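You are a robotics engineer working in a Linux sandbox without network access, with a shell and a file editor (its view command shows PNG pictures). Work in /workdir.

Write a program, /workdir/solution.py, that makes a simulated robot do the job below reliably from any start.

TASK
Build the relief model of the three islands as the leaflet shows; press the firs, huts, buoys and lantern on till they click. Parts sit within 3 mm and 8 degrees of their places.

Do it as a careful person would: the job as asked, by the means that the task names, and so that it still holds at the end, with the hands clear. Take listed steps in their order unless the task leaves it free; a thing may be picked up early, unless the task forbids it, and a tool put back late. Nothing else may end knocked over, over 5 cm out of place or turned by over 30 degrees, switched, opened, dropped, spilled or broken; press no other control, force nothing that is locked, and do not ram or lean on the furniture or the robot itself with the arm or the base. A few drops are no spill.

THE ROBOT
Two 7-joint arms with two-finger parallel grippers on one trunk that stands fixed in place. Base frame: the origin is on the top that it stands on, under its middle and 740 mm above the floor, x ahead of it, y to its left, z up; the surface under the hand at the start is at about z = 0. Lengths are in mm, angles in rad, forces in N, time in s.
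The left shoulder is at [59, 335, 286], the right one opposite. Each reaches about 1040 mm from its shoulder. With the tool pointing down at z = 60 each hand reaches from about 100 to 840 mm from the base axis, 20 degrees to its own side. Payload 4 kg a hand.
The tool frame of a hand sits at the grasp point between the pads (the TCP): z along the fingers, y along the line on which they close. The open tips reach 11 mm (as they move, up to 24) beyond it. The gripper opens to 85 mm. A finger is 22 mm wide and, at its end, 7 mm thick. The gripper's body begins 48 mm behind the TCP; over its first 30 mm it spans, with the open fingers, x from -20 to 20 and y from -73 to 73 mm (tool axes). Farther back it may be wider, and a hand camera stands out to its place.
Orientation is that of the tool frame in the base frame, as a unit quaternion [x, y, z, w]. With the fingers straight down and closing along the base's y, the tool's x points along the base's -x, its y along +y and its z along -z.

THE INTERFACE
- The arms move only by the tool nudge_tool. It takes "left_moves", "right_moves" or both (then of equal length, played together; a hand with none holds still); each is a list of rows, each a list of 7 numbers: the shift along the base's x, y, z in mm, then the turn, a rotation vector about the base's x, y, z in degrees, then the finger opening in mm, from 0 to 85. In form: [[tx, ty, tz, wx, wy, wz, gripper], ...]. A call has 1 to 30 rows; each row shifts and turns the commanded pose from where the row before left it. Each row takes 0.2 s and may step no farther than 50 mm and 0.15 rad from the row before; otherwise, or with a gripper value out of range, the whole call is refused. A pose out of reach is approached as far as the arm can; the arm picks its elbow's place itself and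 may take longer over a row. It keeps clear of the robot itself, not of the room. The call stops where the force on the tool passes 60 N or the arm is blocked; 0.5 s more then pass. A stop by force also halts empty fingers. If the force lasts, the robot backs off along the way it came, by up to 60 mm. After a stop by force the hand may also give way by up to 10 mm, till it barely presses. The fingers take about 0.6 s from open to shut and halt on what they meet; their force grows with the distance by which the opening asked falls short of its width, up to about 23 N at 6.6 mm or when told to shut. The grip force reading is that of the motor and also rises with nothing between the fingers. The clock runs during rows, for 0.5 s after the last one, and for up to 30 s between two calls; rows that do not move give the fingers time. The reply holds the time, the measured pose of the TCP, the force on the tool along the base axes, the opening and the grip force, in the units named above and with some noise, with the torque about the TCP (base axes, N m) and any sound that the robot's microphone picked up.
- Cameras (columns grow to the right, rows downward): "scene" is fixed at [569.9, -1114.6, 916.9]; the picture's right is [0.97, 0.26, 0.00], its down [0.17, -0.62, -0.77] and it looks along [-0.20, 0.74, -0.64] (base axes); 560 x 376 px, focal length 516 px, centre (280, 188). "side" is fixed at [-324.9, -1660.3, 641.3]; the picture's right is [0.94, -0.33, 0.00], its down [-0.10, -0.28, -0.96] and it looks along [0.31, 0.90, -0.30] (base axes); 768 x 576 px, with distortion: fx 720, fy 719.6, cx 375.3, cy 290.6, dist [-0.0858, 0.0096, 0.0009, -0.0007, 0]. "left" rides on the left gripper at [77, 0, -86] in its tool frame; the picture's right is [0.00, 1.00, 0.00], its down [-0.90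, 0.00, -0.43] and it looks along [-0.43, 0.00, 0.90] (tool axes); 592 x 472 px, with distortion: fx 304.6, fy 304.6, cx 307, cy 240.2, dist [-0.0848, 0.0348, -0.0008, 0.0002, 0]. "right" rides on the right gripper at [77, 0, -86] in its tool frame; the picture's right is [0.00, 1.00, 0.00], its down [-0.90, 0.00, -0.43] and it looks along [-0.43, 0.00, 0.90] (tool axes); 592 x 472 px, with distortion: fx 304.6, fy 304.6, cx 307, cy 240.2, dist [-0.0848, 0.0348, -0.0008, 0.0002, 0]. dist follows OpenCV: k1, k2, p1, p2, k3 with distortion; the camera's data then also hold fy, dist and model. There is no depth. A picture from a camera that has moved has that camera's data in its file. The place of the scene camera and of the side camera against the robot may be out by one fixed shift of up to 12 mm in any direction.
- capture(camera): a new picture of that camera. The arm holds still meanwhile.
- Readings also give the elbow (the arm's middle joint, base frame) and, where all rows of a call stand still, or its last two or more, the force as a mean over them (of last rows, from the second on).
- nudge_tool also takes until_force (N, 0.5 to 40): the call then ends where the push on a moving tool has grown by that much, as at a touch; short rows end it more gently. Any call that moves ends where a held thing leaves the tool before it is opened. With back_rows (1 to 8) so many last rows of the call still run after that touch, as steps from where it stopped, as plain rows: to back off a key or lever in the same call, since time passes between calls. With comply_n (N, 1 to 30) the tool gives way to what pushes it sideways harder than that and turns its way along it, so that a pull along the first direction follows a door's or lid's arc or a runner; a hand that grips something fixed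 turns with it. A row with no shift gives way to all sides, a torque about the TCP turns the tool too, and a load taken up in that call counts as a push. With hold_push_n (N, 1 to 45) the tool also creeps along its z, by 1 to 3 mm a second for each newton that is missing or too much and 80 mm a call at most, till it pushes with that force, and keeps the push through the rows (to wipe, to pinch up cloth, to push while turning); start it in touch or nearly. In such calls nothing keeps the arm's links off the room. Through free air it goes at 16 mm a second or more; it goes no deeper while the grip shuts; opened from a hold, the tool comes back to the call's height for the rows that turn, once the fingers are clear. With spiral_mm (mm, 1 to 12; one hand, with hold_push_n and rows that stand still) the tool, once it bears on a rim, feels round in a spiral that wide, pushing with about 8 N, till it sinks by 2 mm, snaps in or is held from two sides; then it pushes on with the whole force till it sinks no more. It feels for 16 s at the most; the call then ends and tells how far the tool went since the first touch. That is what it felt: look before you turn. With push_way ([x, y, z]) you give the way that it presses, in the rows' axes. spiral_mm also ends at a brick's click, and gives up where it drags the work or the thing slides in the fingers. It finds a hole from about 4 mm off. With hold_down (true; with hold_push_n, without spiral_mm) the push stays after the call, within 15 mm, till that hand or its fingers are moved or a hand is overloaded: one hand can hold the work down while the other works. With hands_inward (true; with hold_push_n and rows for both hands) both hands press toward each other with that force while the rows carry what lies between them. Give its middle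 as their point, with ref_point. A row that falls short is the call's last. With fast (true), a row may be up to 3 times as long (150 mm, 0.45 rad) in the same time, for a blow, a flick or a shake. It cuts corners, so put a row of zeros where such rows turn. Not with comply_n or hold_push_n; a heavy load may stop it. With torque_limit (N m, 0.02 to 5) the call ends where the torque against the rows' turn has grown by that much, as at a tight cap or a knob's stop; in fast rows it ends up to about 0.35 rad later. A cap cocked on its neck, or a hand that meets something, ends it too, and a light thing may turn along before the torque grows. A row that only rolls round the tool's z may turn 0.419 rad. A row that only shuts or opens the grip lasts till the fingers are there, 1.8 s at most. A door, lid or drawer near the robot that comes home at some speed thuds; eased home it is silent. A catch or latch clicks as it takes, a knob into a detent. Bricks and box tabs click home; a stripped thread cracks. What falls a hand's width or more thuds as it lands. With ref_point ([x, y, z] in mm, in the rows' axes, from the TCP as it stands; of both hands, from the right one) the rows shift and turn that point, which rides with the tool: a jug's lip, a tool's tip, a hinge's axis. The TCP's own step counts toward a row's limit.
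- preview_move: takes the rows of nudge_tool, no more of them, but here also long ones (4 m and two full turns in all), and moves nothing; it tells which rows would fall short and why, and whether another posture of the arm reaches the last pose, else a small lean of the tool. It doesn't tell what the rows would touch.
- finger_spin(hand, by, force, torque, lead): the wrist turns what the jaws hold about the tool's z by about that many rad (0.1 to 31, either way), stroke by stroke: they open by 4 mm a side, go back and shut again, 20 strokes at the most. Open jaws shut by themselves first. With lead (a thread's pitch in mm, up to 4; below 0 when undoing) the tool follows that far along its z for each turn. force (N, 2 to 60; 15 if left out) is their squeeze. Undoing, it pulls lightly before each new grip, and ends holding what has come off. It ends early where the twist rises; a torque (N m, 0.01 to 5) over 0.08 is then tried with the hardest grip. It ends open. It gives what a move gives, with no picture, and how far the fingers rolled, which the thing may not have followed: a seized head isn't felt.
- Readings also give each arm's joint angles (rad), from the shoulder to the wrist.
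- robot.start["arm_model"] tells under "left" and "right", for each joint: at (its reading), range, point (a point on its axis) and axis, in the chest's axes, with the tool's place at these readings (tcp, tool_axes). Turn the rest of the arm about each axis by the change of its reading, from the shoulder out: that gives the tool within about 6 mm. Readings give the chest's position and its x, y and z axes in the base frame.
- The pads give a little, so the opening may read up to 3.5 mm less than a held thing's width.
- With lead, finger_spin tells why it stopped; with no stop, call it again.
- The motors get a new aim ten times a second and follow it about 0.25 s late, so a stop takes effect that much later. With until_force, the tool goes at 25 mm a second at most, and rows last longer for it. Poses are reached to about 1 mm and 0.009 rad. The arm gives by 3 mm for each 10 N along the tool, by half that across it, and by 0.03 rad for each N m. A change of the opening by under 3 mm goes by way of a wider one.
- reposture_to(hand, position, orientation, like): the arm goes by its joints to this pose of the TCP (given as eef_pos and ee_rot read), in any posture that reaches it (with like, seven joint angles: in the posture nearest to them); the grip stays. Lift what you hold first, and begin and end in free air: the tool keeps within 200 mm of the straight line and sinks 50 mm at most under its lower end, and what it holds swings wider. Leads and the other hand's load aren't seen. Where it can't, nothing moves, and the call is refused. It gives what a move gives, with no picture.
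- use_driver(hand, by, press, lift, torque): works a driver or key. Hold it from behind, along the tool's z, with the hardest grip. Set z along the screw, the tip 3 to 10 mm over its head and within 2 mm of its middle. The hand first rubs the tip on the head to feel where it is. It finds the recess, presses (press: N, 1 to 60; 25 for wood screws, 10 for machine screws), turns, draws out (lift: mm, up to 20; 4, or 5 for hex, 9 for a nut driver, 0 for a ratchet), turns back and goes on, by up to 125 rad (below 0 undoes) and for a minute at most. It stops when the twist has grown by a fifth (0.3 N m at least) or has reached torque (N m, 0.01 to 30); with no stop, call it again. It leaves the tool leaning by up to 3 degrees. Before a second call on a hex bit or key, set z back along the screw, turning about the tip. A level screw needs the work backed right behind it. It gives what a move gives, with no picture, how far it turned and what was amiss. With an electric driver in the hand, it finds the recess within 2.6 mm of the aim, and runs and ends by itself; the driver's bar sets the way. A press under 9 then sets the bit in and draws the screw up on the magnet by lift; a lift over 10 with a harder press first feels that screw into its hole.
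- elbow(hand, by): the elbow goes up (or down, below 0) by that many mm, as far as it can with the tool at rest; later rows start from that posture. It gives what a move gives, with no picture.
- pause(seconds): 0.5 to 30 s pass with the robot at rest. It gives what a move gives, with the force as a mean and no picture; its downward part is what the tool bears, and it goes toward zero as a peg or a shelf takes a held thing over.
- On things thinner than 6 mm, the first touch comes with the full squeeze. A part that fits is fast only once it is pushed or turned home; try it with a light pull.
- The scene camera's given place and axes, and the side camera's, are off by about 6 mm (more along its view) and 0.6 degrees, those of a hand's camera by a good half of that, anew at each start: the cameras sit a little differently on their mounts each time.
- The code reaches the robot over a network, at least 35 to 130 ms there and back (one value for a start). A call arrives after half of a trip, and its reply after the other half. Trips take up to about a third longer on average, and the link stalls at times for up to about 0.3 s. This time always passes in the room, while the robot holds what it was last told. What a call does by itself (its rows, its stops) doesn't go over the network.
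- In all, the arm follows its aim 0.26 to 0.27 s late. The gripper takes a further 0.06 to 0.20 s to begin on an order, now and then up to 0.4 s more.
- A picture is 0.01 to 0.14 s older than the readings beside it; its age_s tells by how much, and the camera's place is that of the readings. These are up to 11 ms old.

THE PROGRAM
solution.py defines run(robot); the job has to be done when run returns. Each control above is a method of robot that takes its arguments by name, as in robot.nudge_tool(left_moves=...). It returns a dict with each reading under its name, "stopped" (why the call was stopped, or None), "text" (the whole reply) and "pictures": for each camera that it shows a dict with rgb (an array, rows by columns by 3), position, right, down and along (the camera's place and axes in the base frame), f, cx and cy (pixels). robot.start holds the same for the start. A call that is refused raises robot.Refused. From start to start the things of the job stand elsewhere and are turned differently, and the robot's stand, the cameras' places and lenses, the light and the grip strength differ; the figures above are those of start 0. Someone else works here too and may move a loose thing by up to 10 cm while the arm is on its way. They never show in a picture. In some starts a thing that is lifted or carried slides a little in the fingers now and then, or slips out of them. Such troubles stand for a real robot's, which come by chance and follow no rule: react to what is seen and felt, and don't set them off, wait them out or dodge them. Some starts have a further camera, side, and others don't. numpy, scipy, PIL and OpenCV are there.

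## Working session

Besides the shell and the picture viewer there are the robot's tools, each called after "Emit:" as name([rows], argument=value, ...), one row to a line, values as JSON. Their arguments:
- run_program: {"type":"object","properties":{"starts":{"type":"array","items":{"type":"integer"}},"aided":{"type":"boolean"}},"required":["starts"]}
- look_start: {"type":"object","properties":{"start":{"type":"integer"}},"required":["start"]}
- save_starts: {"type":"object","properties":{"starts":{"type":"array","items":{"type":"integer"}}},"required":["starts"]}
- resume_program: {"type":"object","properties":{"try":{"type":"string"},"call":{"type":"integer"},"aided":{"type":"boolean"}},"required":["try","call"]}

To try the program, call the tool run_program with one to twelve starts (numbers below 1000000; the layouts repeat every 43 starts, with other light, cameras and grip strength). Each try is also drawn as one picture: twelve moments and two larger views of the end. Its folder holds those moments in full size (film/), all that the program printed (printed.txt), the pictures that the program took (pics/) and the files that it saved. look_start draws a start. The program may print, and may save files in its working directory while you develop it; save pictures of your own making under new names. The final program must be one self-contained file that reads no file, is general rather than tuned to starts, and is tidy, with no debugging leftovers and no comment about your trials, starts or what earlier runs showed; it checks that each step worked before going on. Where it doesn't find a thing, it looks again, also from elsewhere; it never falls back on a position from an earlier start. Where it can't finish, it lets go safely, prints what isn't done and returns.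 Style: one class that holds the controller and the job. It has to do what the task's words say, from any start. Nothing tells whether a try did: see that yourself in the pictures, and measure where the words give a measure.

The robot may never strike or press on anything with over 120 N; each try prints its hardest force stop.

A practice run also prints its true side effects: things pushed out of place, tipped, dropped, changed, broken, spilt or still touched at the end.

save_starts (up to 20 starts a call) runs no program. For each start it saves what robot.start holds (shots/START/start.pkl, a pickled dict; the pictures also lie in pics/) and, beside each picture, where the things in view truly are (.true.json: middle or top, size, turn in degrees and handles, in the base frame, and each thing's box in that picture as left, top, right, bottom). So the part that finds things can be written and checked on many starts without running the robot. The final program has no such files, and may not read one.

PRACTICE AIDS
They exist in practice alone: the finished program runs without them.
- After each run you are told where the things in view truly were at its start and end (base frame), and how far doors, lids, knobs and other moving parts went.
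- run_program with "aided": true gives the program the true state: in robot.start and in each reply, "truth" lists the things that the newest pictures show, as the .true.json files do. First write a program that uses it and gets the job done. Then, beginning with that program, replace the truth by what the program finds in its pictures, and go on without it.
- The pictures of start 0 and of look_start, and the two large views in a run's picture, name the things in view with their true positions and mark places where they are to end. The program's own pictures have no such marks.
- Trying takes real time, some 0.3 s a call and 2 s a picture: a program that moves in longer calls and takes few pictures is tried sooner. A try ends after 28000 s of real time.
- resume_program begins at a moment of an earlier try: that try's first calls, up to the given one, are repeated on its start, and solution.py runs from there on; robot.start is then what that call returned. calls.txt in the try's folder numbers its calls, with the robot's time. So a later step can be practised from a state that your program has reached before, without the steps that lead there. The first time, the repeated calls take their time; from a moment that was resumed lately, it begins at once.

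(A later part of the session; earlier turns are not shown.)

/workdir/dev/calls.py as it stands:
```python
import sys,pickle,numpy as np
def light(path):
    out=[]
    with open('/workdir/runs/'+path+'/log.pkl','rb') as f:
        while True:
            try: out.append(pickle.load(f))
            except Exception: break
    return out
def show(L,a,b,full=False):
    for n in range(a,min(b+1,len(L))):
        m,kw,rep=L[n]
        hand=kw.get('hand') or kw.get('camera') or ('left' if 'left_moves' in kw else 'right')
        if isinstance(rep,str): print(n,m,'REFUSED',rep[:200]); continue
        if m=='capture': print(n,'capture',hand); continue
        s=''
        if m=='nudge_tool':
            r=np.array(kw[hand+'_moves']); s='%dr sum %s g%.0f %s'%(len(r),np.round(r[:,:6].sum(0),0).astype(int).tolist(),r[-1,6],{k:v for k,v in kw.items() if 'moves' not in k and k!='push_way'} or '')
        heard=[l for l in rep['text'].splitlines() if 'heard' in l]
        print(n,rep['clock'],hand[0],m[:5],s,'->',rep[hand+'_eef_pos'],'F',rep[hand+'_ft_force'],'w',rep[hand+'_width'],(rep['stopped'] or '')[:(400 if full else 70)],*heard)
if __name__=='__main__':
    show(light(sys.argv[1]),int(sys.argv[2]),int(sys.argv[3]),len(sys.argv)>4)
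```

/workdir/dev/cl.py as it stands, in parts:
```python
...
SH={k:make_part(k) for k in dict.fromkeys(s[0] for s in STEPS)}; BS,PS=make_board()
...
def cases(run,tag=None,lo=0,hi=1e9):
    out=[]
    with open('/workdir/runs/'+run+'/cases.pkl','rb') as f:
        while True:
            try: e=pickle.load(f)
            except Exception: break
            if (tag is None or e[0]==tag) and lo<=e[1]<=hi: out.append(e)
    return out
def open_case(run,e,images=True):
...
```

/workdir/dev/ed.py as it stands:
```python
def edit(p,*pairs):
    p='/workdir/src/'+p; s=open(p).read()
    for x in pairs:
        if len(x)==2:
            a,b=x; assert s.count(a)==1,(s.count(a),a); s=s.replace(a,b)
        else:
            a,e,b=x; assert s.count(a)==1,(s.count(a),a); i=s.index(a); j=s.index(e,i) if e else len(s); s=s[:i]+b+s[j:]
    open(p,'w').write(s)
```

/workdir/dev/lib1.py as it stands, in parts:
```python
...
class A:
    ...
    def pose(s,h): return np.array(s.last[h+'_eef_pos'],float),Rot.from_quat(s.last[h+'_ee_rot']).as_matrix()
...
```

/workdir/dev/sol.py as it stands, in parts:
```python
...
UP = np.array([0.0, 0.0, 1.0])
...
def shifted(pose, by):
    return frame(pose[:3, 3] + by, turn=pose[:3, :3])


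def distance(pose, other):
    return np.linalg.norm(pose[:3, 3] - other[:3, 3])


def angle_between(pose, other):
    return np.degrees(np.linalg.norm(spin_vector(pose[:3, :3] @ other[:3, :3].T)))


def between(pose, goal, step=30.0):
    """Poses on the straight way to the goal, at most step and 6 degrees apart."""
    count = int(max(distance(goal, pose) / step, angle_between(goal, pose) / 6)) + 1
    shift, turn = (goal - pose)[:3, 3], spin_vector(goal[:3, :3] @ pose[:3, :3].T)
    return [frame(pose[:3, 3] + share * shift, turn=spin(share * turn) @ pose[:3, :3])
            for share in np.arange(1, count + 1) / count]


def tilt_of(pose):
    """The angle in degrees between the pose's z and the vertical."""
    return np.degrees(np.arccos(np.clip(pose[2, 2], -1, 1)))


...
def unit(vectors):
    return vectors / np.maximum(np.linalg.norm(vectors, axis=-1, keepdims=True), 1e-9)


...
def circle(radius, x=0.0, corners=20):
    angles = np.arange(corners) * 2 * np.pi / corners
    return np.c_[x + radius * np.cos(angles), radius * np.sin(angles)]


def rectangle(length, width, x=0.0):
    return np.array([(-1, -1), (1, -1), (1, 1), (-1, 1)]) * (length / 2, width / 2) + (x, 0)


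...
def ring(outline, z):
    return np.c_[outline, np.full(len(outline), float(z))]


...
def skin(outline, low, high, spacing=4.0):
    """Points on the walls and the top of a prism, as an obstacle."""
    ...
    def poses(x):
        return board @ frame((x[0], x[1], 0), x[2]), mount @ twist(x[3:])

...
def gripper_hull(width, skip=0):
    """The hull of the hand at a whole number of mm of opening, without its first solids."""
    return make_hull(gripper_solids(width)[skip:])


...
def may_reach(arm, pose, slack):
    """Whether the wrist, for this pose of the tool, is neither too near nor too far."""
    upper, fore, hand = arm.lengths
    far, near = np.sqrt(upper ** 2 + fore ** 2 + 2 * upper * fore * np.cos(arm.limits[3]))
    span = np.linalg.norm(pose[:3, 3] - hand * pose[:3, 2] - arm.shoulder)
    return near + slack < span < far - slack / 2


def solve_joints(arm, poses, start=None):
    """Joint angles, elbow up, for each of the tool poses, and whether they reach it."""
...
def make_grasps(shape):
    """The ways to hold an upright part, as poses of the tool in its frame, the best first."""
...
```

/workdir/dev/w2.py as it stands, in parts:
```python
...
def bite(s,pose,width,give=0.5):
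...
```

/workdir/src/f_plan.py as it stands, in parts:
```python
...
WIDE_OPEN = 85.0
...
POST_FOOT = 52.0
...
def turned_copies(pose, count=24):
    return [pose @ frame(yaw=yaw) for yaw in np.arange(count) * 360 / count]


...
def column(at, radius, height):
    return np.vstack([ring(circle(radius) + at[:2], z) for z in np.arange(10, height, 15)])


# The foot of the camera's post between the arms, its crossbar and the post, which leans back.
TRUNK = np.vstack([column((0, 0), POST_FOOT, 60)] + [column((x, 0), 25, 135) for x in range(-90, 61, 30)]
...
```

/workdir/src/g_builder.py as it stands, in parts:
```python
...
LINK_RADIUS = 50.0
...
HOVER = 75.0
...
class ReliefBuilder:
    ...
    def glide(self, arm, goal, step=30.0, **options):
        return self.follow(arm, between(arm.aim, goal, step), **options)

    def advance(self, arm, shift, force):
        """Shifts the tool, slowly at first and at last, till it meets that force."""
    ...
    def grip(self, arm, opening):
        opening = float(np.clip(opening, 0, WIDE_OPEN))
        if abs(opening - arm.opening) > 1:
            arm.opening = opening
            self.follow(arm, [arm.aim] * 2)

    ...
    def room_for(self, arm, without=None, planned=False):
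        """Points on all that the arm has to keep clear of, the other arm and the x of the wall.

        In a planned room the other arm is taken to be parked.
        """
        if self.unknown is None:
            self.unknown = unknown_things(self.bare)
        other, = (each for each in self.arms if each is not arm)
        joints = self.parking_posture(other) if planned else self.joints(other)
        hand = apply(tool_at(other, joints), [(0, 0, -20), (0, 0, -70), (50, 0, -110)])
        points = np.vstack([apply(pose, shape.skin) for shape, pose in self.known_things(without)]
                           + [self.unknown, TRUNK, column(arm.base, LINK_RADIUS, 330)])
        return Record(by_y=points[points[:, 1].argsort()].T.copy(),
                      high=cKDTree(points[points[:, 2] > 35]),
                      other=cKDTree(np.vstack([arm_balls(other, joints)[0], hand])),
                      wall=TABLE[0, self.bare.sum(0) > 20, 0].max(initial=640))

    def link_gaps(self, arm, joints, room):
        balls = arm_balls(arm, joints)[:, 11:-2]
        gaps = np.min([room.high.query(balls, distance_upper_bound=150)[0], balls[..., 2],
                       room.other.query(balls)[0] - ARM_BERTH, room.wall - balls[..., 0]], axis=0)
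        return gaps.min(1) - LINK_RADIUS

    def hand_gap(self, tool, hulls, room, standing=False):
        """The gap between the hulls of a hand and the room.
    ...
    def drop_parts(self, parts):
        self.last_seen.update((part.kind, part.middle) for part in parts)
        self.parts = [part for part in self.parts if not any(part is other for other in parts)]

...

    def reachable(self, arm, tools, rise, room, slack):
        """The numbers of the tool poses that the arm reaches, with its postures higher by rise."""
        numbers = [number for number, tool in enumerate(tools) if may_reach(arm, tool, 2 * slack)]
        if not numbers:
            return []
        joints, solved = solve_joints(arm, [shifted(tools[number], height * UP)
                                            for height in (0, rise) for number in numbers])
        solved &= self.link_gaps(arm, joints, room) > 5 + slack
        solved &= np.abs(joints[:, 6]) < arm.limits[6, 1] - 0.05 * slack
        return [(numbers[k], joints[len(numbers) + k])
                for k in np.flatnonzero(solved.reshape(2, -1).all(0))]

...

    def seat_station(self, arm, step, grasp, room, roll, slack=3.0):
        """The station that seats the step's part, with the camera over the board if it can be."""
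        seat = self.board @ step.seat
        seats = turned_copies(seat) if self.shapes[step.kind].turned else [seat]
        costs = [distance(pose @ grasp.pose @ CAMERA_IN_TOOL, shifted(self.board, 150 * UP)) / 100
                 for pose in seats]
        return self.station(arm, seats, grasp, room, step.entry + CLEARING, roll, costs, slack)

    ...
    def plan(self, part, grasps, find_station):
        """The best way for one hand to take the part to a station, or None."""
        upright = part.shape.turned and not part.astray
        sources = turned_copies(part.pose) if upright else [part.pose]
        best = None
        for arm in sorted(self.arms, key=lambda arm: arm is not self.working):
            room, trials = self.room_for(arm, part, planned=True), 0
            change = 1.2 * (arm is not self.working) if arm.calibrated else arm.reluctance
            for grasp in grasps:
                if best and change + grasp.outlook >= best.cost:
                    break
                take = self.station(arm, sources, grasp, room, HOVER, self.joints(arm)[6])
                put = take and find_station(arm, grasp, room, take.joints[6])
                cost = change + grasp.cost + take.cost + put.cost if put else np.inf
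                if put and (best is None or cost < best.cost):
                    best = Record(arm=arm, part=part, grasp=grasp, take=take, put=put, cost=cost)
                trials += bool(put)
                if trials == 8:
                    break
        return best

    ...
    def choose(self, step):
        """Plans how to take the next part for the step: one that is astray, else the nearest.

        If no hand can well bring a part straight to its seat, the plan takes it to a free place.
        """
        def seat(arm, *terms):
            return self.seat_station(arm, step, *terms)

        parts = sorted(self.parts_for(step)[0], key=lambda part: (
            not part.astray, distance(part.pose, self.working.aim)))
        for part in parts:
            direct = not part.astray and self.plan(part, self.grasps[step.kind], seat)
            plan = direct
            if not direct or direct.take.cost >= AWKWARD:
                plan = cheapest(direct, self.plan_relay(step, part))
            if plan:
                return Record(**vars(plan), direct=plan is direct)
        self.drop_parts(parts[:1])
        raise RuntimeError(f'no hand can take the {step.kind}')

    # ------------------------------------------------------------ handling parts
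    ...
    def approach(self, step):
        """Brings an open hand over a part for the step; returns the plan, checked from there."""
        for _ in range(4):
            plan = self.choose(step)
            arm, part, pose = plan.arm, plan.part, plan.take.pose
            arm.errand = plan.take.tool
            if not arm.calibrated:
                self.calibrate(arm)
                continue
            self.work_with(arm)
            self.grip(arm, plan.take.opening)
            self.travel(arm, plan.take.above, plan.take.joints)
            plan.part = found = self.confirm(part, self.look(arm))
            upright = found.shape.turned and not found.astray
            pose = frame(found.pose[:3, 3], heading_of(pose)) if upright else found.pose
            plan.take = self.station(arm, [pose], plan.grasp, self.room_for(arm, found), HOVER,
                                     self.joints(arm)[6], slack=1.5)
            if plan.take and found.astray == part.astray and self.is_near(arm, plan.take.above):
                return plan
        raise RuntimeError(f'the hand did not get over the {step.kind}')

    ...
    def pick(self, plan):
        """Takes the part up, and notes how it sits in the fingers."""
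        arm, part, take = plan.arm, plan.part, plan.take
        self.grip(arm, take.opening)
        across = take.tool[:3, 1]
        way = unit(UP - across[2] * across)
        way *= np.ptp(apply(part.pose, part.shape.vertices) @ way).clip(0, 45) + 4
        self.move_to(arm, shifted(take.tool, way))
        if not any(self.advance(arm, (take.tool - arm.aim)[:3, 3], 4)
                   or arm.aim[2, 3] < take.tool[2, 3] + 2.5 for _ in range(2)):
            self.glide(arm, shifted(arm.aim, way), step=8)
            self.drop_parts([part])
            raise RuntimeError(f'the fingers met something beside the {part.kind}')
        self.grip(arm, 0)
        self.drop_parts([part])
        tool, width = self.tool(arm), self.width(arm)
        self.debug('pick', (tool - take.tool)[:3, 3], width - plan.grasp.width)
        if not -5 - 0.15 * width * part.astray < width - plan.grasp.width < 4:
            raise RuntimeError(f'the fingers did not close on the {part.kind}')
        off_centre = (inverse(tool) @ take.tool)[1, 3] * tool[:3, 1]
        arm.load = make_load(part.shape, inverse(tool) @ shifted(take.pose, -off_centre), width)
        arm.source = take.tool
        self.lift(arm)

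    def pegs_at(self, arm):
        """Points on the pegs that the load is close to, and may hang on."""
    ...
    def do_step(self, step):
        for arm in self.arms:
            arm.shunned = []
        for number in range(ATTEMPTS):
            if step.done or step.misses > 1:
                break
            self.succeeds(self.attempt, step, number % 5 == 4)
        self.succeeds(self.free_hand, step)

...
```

```bash
cd /workdir/dev; python3 - <<'E'
from ed import edit
edit('f_plan.py',
("# The foot of the camera's post",None,'''def by_post(part):
    """Whether a part lies so near the camera's post that its crossbar hangs over the fingers."""
    return part is not None and part.middle[0] < 123 and abs(part.middle[1]) < 76


def backed_off(tool, by, aslant):
    return shifted(tool, -by * tool[:3, 2] if aslant else by * UP)


# The camera's post between the arms: its foot, its clamp, its crossbar and the leaning pole.
CROSSBAR = rectangle(240, 54, -46)
TRUNK = np.vstack([skin(circle(POST_FOOT), 0, 46), skin(rectangle(76, 66), 46, 90),
                   skin(CROSSBAR, 88, 110),
                   *(ring(circle(22, -0.25 * (z - 110)), z) for z in range(110, 800, 20))])
UNDER_CROSSBAR = skin(CROSSBAR, 0, 88)
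'''))
edit('g_builder.py',
('''        In a planned room the other arm is taken to be parked.
''','''        In a planned room the other arm is taken to be parked. The space under the post's crossbar
        counts as free only for taking a part that lies there.
'''),
('''                           + [self.unknown, TRUNK, column(arm.base, LINK_RADIUS, 330)])
''','''                           + [self.unknown, TRUNK, column(arm.base, LINK_RADIUS, 330)]
                           + ([] if by_post(without) else [UNDER_CROSSBAR]))
'''),
('    def reachable(self','    def seat_station','''    def reachable(self, arm, tools, rise, room, slack, aslant=False):
        """The numbers of the tool poses that the arm reaches, with its postures backed off."""
        numbers = [number for number, tool in enumerate(tools) if may_reach(arm, tool, 2 * slack)]
        if not numbers:
            return []
        joints, solved = solve_joints(arm, [backed_off(tools[number], by, aslant)
                                            for by in (0, rise) for number in numbers])
        solved &= self.link_gaps(arm, joints, room) > 5 + slack
        solved &= np.abs(joints[:, 6]) < arm.limits[6, 1] - 0.05 * slack
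        return [(numbers[k], joints[len(numbers) + k])
                for k in np.flatnonzero(solved.reshape(2, -1).all(0))]

    def station(self, arm, poses, grasp, room, rise, roll, costs=None, slack=3.0, aslant=False):
        """Of the poses of a part, the one where the arm best holds it with the grasp, or None.

        The hand comes in by rise, from above or else aslant along its fingers. It should roll its
        wrist little from the angle roll, and avoid the poses at which it has had setbacks.
        """
        tools = [pose @ grasp.pose for pose in poses]
        options = []
        for number, joints in self.reachable(arm, tools, rise, room, slack, aslant):
            tool = tools[number]
            cost = 0.25 * abs(joints[6] - roll) + (costs[number] if costs else 0)
            for other in arm.shunned:
                if distance(tool, other) < 40:
                    cost += (2 + 2 * (abs(tool[:3, 1] @ other[:3, 1]) > 0.8)
                             + 2 * (angle_between(tool, other) < 12))
            options.append(Record(pose=poses[number], tool=tool, joints=joints, cost=cost,
                                  above=backed_off(tool, rise, aslant)))
        best = None
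        for option in sorted(options, key=lambda option: option.cost):
            if best and option.cost >= best.cost:
                break
            way = [option.tool] + (between(option.tool, option.above, 20) if aslant else [])
            for spare, cramped in ((16, 0), (9, 1.5)):
                opening = min(grasp.width + spare, WIDE_OPEN)
                hulls = [gripper_hull(round(width)) for width in (opening, grasp.width)]
                gap = min(self.hand_gap(tool, hulls, room, standing=True) for tool in way)
                cost = option.cost + cramped + max(slack + 6 - gap, 0) / 2
                if gap > slack and (best is None or cost < best.cost):
                    best = Record(**{**vars(option), 'cost': cost, 'opening': opening})
        return best

    def take_station(self, arm, part, poses, grasp, room, slack=3.0):
        return self.station(arm, poses, grasp, room, HOVER, self.joints(arm)[6], slack=slack,
                            aslant=by_post(part))

'''),
('''        upright = part.shape.turned and not part.astray
        sources = turned_copies(part.pose) if upright else [part.pose]
''','''        any_way_round = part.shape.turned and grasps is self.grasps[part.kind]
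        sources = turned_copies(part.pose) if any_way_round else [part.pose]
'''),
("take = self.station(arm, sources, grasp, room, HOVER, self.joints(arm)[6])","take = self.take_station(arm, part, sources, grasp, room)"),
('''            plan.take = self.station(arm, [pose], plan.grasp, self.room_for(arm, found), HOVER,
                                     self.joints(arm)[6], slack=1.5)
''','''            plan.take = self.take_station(arm, found, [pose], plan.grasp,
                                          self.room_for(arm, found), slack=1.5)
'''),
('''        self.drop_parts(parts[:1])
        raise''','''        self.drop_parts(parts[:1])
        step.misses += 1
        raise'''),
("if step.done or step.misses > 1:","if step.done or step.misses > 2:"),
('''        across = take.tool[:3, 1]
        way = unit(UP - across[2] * across)
''','''        across, back = take.tool[:3, 1], (take.above - take.tool)[:3, 3]
        way = unit(back - (back @ across) * across)
'''),
('''        if not -5 - 0.15 * width * part.astray < width - plan.grasp.width < 4:
''','''        if not -5 - 0.15 * width * part.astray < width - plan.grasp.width < 4:
            self.grip(arm, max(take.opening, width + 9))
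            self.glide(arm, shifted(arm.aim, way), step=8)
'''),
('''        arm.source = take.tool
''','''        arm.source = take.tool
        if by_post(part):
            self.advance(arm, 0.7 * back, 10)
'''))
E
../build.sh; cat > w12.py <<'E'
from cl import *
run='021_start33'
e=cases(run,'choose',266)[0]
b,d=open_case(run,e); step=b.steps[d.step]
t=time.time(); plan=b.choose(step)
print(time.time()-t,plan.arm.hand,plan.direct,plan.cost,plan.take.cost,plan.put.cost,plan.grasp.pose[:3,3],plan.take.tool[:3,3],plan.take.tool[:3,2],plan.take.tool[:3,1],plan.put.tool[:3,3])
E
timeout 500 python3 w12.py; for s in 30 31; do grep -A16 "STEP round meadow" ../runs/021_start$s/trace.txt | grep -E "plan|pick|Setb|grip|put"; done; python3 calls.py 021_start30 150 167 | cut -c1-150;  python3 calls.py 021_start31 149 154 | cut -c1-150
```

```text
3.062631368637085 left True 4.781154701547338 0.9161321256124135 1.6650225759349246 [-5.16  0.   28.67] [88.33 13.32 28.67] [-0.37  0.   -0.93] [-0. -1.  0.] [375.47 151.62  90.65]
    plan right True 8.31 [12.7 -0.5 26.2] 22.00 22.00 [ 247.8 -796.5    5.5] 0.95
    pick [-0.  -0.5  2.2] -0.94
Setback: the round meadow left the fingers. 375.1 155
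    plan right True 14.25 [12.7 -0.5 26.2] 22.00 22.00 [ 263.6 -786.4    5.5] 0.95
    pick [ 0.4 -0.3  2. ] -1.14
Setback: the round meadow left the fingers. 404.6 167
    plan right False 9.48 [ 2.5 -0.2 23.7] 0.00 0.00 [ 268.9 -785.2    5.5] 0.95
    pick [ 0.1 -0.2  0. ] 0.39
    put down 0.54 [ 212.2 -741.1    0. ] 0.00 0.00
    plan right True 6.17 [-15.5   0.5  23.7] 0.00 0.00 [ 210.8 -739.9    5.5] 0.95
    pick [ 0.3  0.1 -0.5] -0.31
    grip 0.82 [ 0.4  0.7 -0. ] 0.87 [0.2 0.9 0.1] 0.64 0.00
    plan right True 9.67 [23.6  1.4 26.1] 15.00 15.00 [ 573.3 -314.9    5.5] 0.95
    pick [0.  0.8 0. ] -0.33
Setback: the round meadow left the fingers. 399.3 154
    plan right True 9.58 [14.4 -0.5 25.9] 37.00 37.00 [ 521.5 -266.9    5.5] 0.95
    pick [-0.6  0.5  0.4] -0.94
    grip 0.82 [-1.3 -0.5  1. ] 0.84 [-1.8 -0.6  1.7] 0.32 0.00
150 366.6 r repos  -> [244.8, -786.9, 101.2] F [1.0, 0.5, 0.0] w 63.0 
151 capture right
152 368.7 r repos  -> [241.6, -788.3, 41.1] F [0.2, 0.2, 0.2] w 63.0 
153 371.1 r nudge 9r sum [0, 0, -15, 0, 0, 0] g63 {'until_force': 4} -> [241.2, -788.8, 26.0] F [-0.1, -1.0, 0.0] w 63.0 
154 373.1 r nudge 2r sum [0, 0, 0, 0, 0, 0] g0  -> [241.5, -789.0, 28.4] F [-0.1, -1.0, 4.0] w 45.6 
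155 375.1 r nudge 9r sum [0, 0, 12, 0, 0, 0] g0 {'until_force': 10} -> [241.9, -788.0, 37.2] F [-0.1, 2.2, 6.3] w 0.1 stopped in row 7 (right hand): t
156 376.6 r nudge 2r sum [0, 0, 0, 0, 0, 0] g9  -> [241.5, -787.9, 37.5] F [-0.8, 0.2, 1.0] w 10.1 
157 381.8 r nudge 23r sum [0, 0, 75, 0, 0, 0] g9 {'until_force': 10} -> [241.5, -788.8, 109.5] F [0.3, -0.5, 0.5] w 10.1 
158 383.6 r nudge 2r sum [0, 0, 0, 0, 0, 0] g85  -> [241.5, -788.6, 109.1] F [0.8, -0.5, -0.5] w 85.3 
159 387.1 r repos  -> [253.4, -795.0, 228.0] F [-0.1, 0.1, -1.0] w 85.3 
160 capture right
161 392.4 r nudge 2r sum [0, 0, 0, 0, 0, 0] g63  -> [253.9, -794.8, 227.7] F [-0.1, -0.7, -0.5] w 62.2 
162 396.0 r repos  -> [256.4, -779.1, 101.2] F [0.1, -0.2, 0.4] w 62.2 
163 capture right
164 398.0 r repos  -> [257.4, -778.5, 41.1] F [-0.7, -0.1, 0.0] w 62.2 
165 400.4 r nudge 9r sum [0, 0, -15, 0, 0, 0] g63 {'until_force': 4} -> [257.0, -778.2, 26.3] F [0.1, -0.1, -0.1] w 62.2 
166 402.4 r nudge 2r sum [0, 0, 0, 0, 0, 0] g0  -> [257.5, -778.9, 28.2] F [-1.5, 1.3, 4.4] w 45.4 
167 404.6 r nudge 9r sum [0, 0, 12, 0, 0, 0] g0 {'until_force': 10} -> [256.8, -779.2, 37.2] F [-1.0, 0.2, 5.7] w 0.0 stopped in row 8 (right hand): t
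149 capture right
150 388.0 r repos  -> [578.2, -335.0, 41.2] F [0.2, 0.3, -0.3] w 61.5 
151 390.4 r nudge 9r sum [0, 0, -15, 0, 0, 0] g61 {'until_force': 4} -> [578.3, -334.6, 26.0] F [0.2, 0.8, 0.0] w 61.5 
152 392.4 r nudge 2r sum [0, 0, 0, 0, 0, 0] g0  -> [578.4, -334.6, 26.1] F [0.2, -0.7, 0.2] w 44.5 
153 394.8 r nudge 9r sum [0, 0, 12, 0, 0, 0] g0 {'until_force': 10} -> [578.2, -334.7, 38.4] F [-0.2, 0.5, 0.4] w 44.5 
154 399.3 r nudge 30r sum [-212, 294, 114, -5, -1, 143] g0  -> [484.4, -233.4, 75.5] F [-1.8, 2.1, -0.6] w 0.0 stopped in row 12 (right hand): the hel
```

```bash
cd /workdir/dev; cat > w13.py <<'E'
from w2 import *
sol_bite=sol.bite; sol.bite=lambda *a:9
G={k:sol.make_grasps(s) for k,s in SH.items()}
st=collections.defaultdict(lambda:[0,0,0,[]])
for f in sorted(glob.glob('/workdir/runs/02[01]_*/trace.txt')+glob.glob('/workdir/runs/019_*/trace.txt')):
    kind=None; cur=None
    for l in open(f):
        m=re.match(r'\s+STEP (.*?) [\d.]+ \d+',l)
        if m: kind=m[1]; cur=None
        m=re.match(r'\s+plan (\w+) (\w+) ([\d.]+) \[(.*?)\] ([\d.]+) ([\d.]+)',l)
        if m: cur=(kind,tuple(float(x) for x in m[4].split()),round(float(m[6]))); st[cur][0]+=1
        m=re.match(r'\s+pick \[(.*?)\]',l)
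        if m and cur: st[cur][3].append(float(m[1].split()[2]))
        if cur and ('left the fingers' in l or 'sits badly' in l): st[cur][1]+=1
        if cur and 'SLID' in l: st[cur][2]+=1
rows=[]
for k,v in sorted(st.items()):
    s=SH[k[0]]
    if s.turned or k[2]==0: continue
    gs=[g for g in G[k[0]] if np.abs(g.pose[:3,3]-k[1]).max()<.16 and abs(180-tilt_of(g.pose)-k[2])<1]
    if gs:
        bt=[bite(s,gs[0].pose,gs[0].width,g) for g in (.15,.3,.5)]
        rows.append((min(bt[0]),k,v[:3],round(np.mean(v[3]),1),np.round(bt,1).tolist()))
for r in sorted(rows)[:42]: print(*r[1:])
E
python3 w13.py
```

```text
('round sand', (-27.9, 4.5, 25.1), 30) [1, 1, 0] -0.5 [[0.5, 0.5], [1.0, 1.0], [1.5, 2.0]]
('round meadow', (25.2, 1.5, 26.5), 30) [1, 0, 0] -0.3 [[1.0, 1.0], [1.5, 1.5], [3.0, 2.5]]
('long sand', (12.6, 1.5, 25.1), 30) [1, 0, 1] 0.4 [[4.0, 1.0], [7.0, 2.5], [9.0, 4.5]]
('long forest', (5.4, 0.4, 27.3), 22) [1, 1, 0] 0.1 [[9.0, 1.1], [9.0, 4.4], [9.0, 9.0]]
('long forest', (5.5, 0.4, 27.3), 22) [1, 0, 1] 0.7 [[9.0, 1.1], [9.0, 4.4], [9.0, 9.0]]
('long hilltop', (-4.9, 0.7, 28.1), 22) [1, 0, 0] 0.1 [[6.8, 1.1], [7.1, 1.5], [8.3, 2.3]]
('round meadow', (24.8, 1.5, 26.5), 22) [34, 34, 0] 1.7 [[1.1, 1.1], [1.5, 1.5], [2.3, 1.9]]
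('round meadow', (19.5, -0.7, 26.3), 30) [3, 1, 1] 0.5 [[5.0, 1.5], [9.0, 2.5], [9.0, 2.5]]
('long sand', (7.1, 1.3, 25.1), 22) [1, 0, 0] -0.2 [[7.5, 1.5], [7.9, 1.9], [8.3, 2.6]]
('long sand', (4.3, 1.3, 24.2), 45) [1, 0, 0] 0.7 [[9.0, 1.9], [9.0, 3.3], [9.0, 5.5]]
('oval sand', (0.1, 0.5, 24.5), 45) [1, 0, 0] 0.8 [[4.1, 1.9], [7.6, 3.3], [9.0, 4.8]]
('long hilltop', (9.1, 0.2, 26.5), 45) [1, 0, 0] 0.4 [[9.0, 1.9], [9.0, 2.6], [9.0, 4.1]]
('oval meadow', (-11.1, 0.9, 27.2), 30) [1, 0, 0] -0.4 [[3.0, 2.0], [4.0, 3.0], [5.0, 8.1]]
('round sand', (17.7, -0.9, 24.8), 30) [1, 0, 0] -0.4 [[5.0, 2.0], [9.0, 2.5], [9.0, 3.0]]
('round rock', (10.1, 0.5, 27.4), 30) [1, 0, 0] -0.5 [[2.1, 2.1], [3.8, 2.9], [6.4, 5.5]]
('long hilltop', (0.2, 0.8, 28.1), 30) [1, 0, 0] -0.3 [[5.5, 2.1], [7.3, 4.7], [9.0, 7.3]]
('long sand', (-7.9, 0.4, 24.4), 45) [1, 0, 0] nan [[2.6, 8.3], [5.5, 9.0], [8.3, 9.0]]
('round meadow', (18.8, -0.7, 26.3), 22) [5, 5, 0] 1.4 [[4.1, 3.0], [7.5, 3.0], [9.0, 3.4]]
('oval meadow', (14.2, -1.9, 26.9), 15) [1, 1, 1] 0.0 [[3.2, 5.1], [5.1, 9.0], [7.1, 9.0]]
('round sand', (30.3, 1.3, 24.9), 15) [10, 1, 0] 0.2 [[3.6, 3.3], [4.3, 3.6], [4.9, 4.1]]
('round sand', (30.4, 1.3, 24.9), 15) [2, 0, 0] -0.6 [[3.6, 3.3], [4.3, 3.6], [4.9, 4.1]]
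('long forest', (-14.6, 0.0, 27.1), 15) [1, 0, 0] 0.6 [[5.9, 3.3], [5.9, 3.6], [6.2, 3.8]]
('long hilltop', (9.6, -0.5, 27.8), 15) [1, 0, 0] -0.3 [[5.1, 3.3], [5.4, 3.3], [5.9, 3.3]]
('long hilltop', (15.5, -1.8, 27.9), 15) [1, 0, 0] -0.5 [[3.6, 3.6], [3.8, 3.8], [4.3, 4.1]]
('long sand', (8.2, 1.3, 24.6), 15) [1, 0, 0] 0.3 [[7.4, 3.6], [7.7, 4.1], [8.0, 4.6]]
('oval sand', (-15.7, 0.7, 25.1), 15) [1, 0, 0] 0.9 [[4.3, 3.6], [5.1, 4.1], [5.6, 7.1]]
('round meadow', (23.6, 1.4, 26.1), 15) [1, 1, 0] 0.0 [[3.6, 3.6], [3.8, 3.8], [4.3, 4.1]]
('round sand', (-21.3, 0.6, 24.5), 37) [1, 0, 0] 0.6 [[6.6, 3.6], [7.2, 4.2], [8.4, 4.8]]
('long sand', (21.2, 1.2, 25.1), 30) [1, 0, 0] 0.4 [[7.3, 3.8], [9.0, 8.1], [9.0, 9.0]]
('long hilltop', (3.7, 0.3, 27.7), 15) [1, 0, 0] 0.5 [[7.2, 3.8], [7.4, 5.1], [7.4, 9.0]]
('long sand', (14.2, 1.5, 24.5), 15) [1, 0, 0] -1.0 [[5.6, 3.8], [6.7, 4.6], [8.2, 5.4]]
('oval meadow', (-4.6, 0.9, 27.2), 22) [1, 0, 0] 0.1 [[6.4, 4.1], [6.8, 6.8], [7.1, 9.0]]
('oval sand', (-29.8, -0.6, 25.4), 15) [1, 0, 0] 0.0 [[5.4, 4.3], [8.0, 5.4], [9.0, 6.9]]
('round sand', (10.0, -0.6, 24.7), 22) [1, 0, 0] 0.1 [[9.0, 4.4], [9.0, 6.2], [9.0, 8.1]]
('oval sand', (-3.6, 1.0, 24.9), 15) [3, 0, 0] -0.1 [[6.2, 4.6], [6.7, 8.0], [7.2, 9.0]]
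('round meadow', (13.3, -0.5, 26.3), 30) [1, 0, 1] 0.5 [[5.5, 5.0], [9.0, 5.5], [9.0, 6.0]]
('oval meadow', (-3.3, 0.8, 26.8), 15) [1, 0, 0] 0.0 [[6.7, 5.1], [6.9, 9.0], [7.4, 9.0]]
('oval meadow', (-3.2, 0.8, 26.8), 15) [3, 0, 0] 0.4 [[6.7, 5.1], [6.9, 9.0], [7.4, 9.0]]
('round meadow', (12.7, -0.5, 26.2), 22) [2, 2, 0] 2.1 [[5.6, 5.3], [9.0, 5.3], [9.0, 6.0]]
('round rock', (8.1, -0.7, 27.4), 22) [1, 0, 0] -1.0 [[9.0, 5.3], [9.0, 6.0], [9.0, 7.1]]
('oval meadow', (7.5, -0.1, 27.2), 22) [1, 0, 0] -0.1 [[5.3, 9.0], [9.0, 9.0], [9.0, 9.0]]
('round meadow', (14.4, -0.5, 25.9), 37) [2, 0, 0] 0.6 [[7.2, 5.4], [9.0, 6.0], [9.0, 6.6]]
numpy/_core/fromnumeric.py:3860: RuntimeWarning: Mean of empty slice.
  return _methods._mean(a, axis=axis, dtype=dtype,
numpy/_core/_methods.py:144: RuntimeWarning: invalid value encountered in scalar divide
  ret = ret.dtype.type(ret / rcount)
```

```bash
cd /workdir; ls; cat build.sh; wc -l src/* dev/sol.py; cat dev/devrun.py
```

```text
build.sh
dev
pics
runs
shots
solution.py
src
start0
view
#!/bin/bash
cd /workdir/src
python3 - <<'P'
import glob
s=''.join(open(f).read() for f in sorted(glob.glob('?_*.py')))
s=s.replace('#OUTLINES\n',open('outlines.txt').read())
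open('/workdir/dev/sol.py','w').write(s)
P
    87 src/a_head.py
   230 src/b_kit.py
   239 src/c_vision.py
   239 src/d_find.py
   191 src/e_arm.py
   215 src/f_plan.py
  1011 src/g_builder.py
    52 src/outlines.txt
  2263 dev/sol.py
  4527 total
import sys,time,pickle,builtins,os,traceback,json,io
import numpy as np
import sol
from rec import Rec,load
class P(pickle.Pickler):
    def persistent_id(s,o):
        if type(o) is sol.Record:
            if hasattr(o,'vertices'): return ('shape',getattr(o,'kind',None))
            if hasattr(o,'image'): return ('view',{k:v for k,v in vars(o).items() if k not in('image','hidden','hues')})
class Faulty(sol.ReliefBuilder):
    rate=0; todo=None; cases=None
    def dump(s,tag,**k):
        if s.cases is None: return
        d={a:v for a,v in vars(s).items() if a not in('robot','setbacks','shapes','grasps','rng','board_shape','peg_shape','cases','unknown')}
        d['reading']={a:v for a,v in s.reading.items() if a not in('pictures','text')}; d['bare']=np.packbits(s.bare)
        f=io.BytesIO(); P(f).dump(dict(state=d,**k)); pickle.dump((tag,s.robot.n,f.getvalue()),s.cases); s.cases.flush()
    def look(s,arm,picture=None):
        v=super().look(arm,picture); v.n=0 if picture else s.robot.n; v.hand=arm.hand; v.width=s.width(arm); return v
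    def num(s,step): return [i for i,x in enumerate(s.steps) if x is step][0]
    def check_grip(s,arm,view): s.dump('grip',views=[view],hand=arm.hand); return super().check_grip(arm,view)
    def confirm(s,part,view): s.dump('confirm',views=[view],part=part); return super().confirm(part,view)
    def height_seen(s,view,step): s.dump('seen',views=[view],step=s.num(step)); return super().height_seen(view,step)
    def take_stock(s,view,*a,**k): s.dump('stock',views=[view]); return super().take_stock(view,*a,**k)
    def choose(s,step): s.dump('choose',step=s.num(step)); return super().choose(step)
    def put_down(s,arm,step): s.dump('down',hand=arm.hand,step=s.num(step)); return super().put_down(arm,step)
    def travel(s,arm,goal,joints):
        try: return super().travel(arm,goal,joints)
        except s.setbacks as e: s.dump('way',hand=arm.hand,goal=goal,joints=joints,why=str(e)); raise
    def put_on(s,arm,step):
        if not hasattr(step,'hit'):
            step.hit=1
            if s.rng.random()<s.rate: s.todo=s.rng.random()**.6
        try: super().put_on(arm,step)
        finally: s.todo=None
    def follow(s,arm,poses,**o):
        if s.todo is not None and arm.load and not o and len(poses)>4:
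            k=int(s.todo*(len(poses)-2))+1; s.todo=None
            a=max(k-10,0)
            if a: super().follow(arm,poses[:a])
            way=[arm.aim,*poses[a:k+2]]
            rows=[np.r_[(b-c)[:3,3],np.degrees(sol.spin_vector(b[:3,:3]@c[:3,:3].T)),0 if i<len(way)-4 else min(arm.load.width+14,85)].tolist() for i,(c,b) in enumerate(zip(way,way[1:]))]
            ld,arm.load=arm.load,None
            s.take_reply(arm,s.robot.nudge_tool(**{arm.hand+'_moves':rows}),way[-1]); arm.load=ld
            s.debug('INJECT',arm.aim[:3,3])
            super().follow(arm,[arm.aim]*2)
        return super().follow(arm,poses,**o)
def number(start):
    for k,v in json.load(open('/workdir/dev/starts.json')).items():
        if np.abs(np.array(v)-start['left_eef_pos']).max()<.6: return int(k)
def make(r,inject):
    n=number(r.start)
    b=Faulty(r); b.rate=inject.get(n,inject.get('all',0)); b.rng=np.random.default_rng(inject.get('seed',0)*100+(n or 0)); return b
MV,LOC=sol.make_view,sol.locate
def run(robot,inject={},resume=None):
    r=Rec(robot,load('/workdir/runs/'+resume[0]),resume[1]) if resume else Rec(robot)
    t=time.time(); c=time.process_time(); said=[]
    open('sol_used.py','w').write(open(sol.__file__).read())
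    def both(*a,**k):
        builtins.print(*a,file=r.trace)
        if 'file' not in k: said.append(' '.join(map(str,a)))
    def mv(p,g): v=MV(p,g); v.gain=g; return v
    def loc(views,shape,things,spot):
        m=LOC(views,shape,things,spot); b.dump('locate',views=views,kind=shape.kind,spot=spot,pose=m.pose,score=m.score); return m
    sol.print=both; sol.make_view=mv; sol.locate=loc
    try: b=make(r,inject); b.cases=open('cases.pkl','wb'); b.build()
    except Exception:
        traceback.print_exc(file=r.trace); said.append(traceback.format_exc()[-300:])
    print(sum('Setback' in x for x in said),'setbacks;',said[-1],'real',round(time.time()-t),'cpu',round(time.process_time()-c))
```

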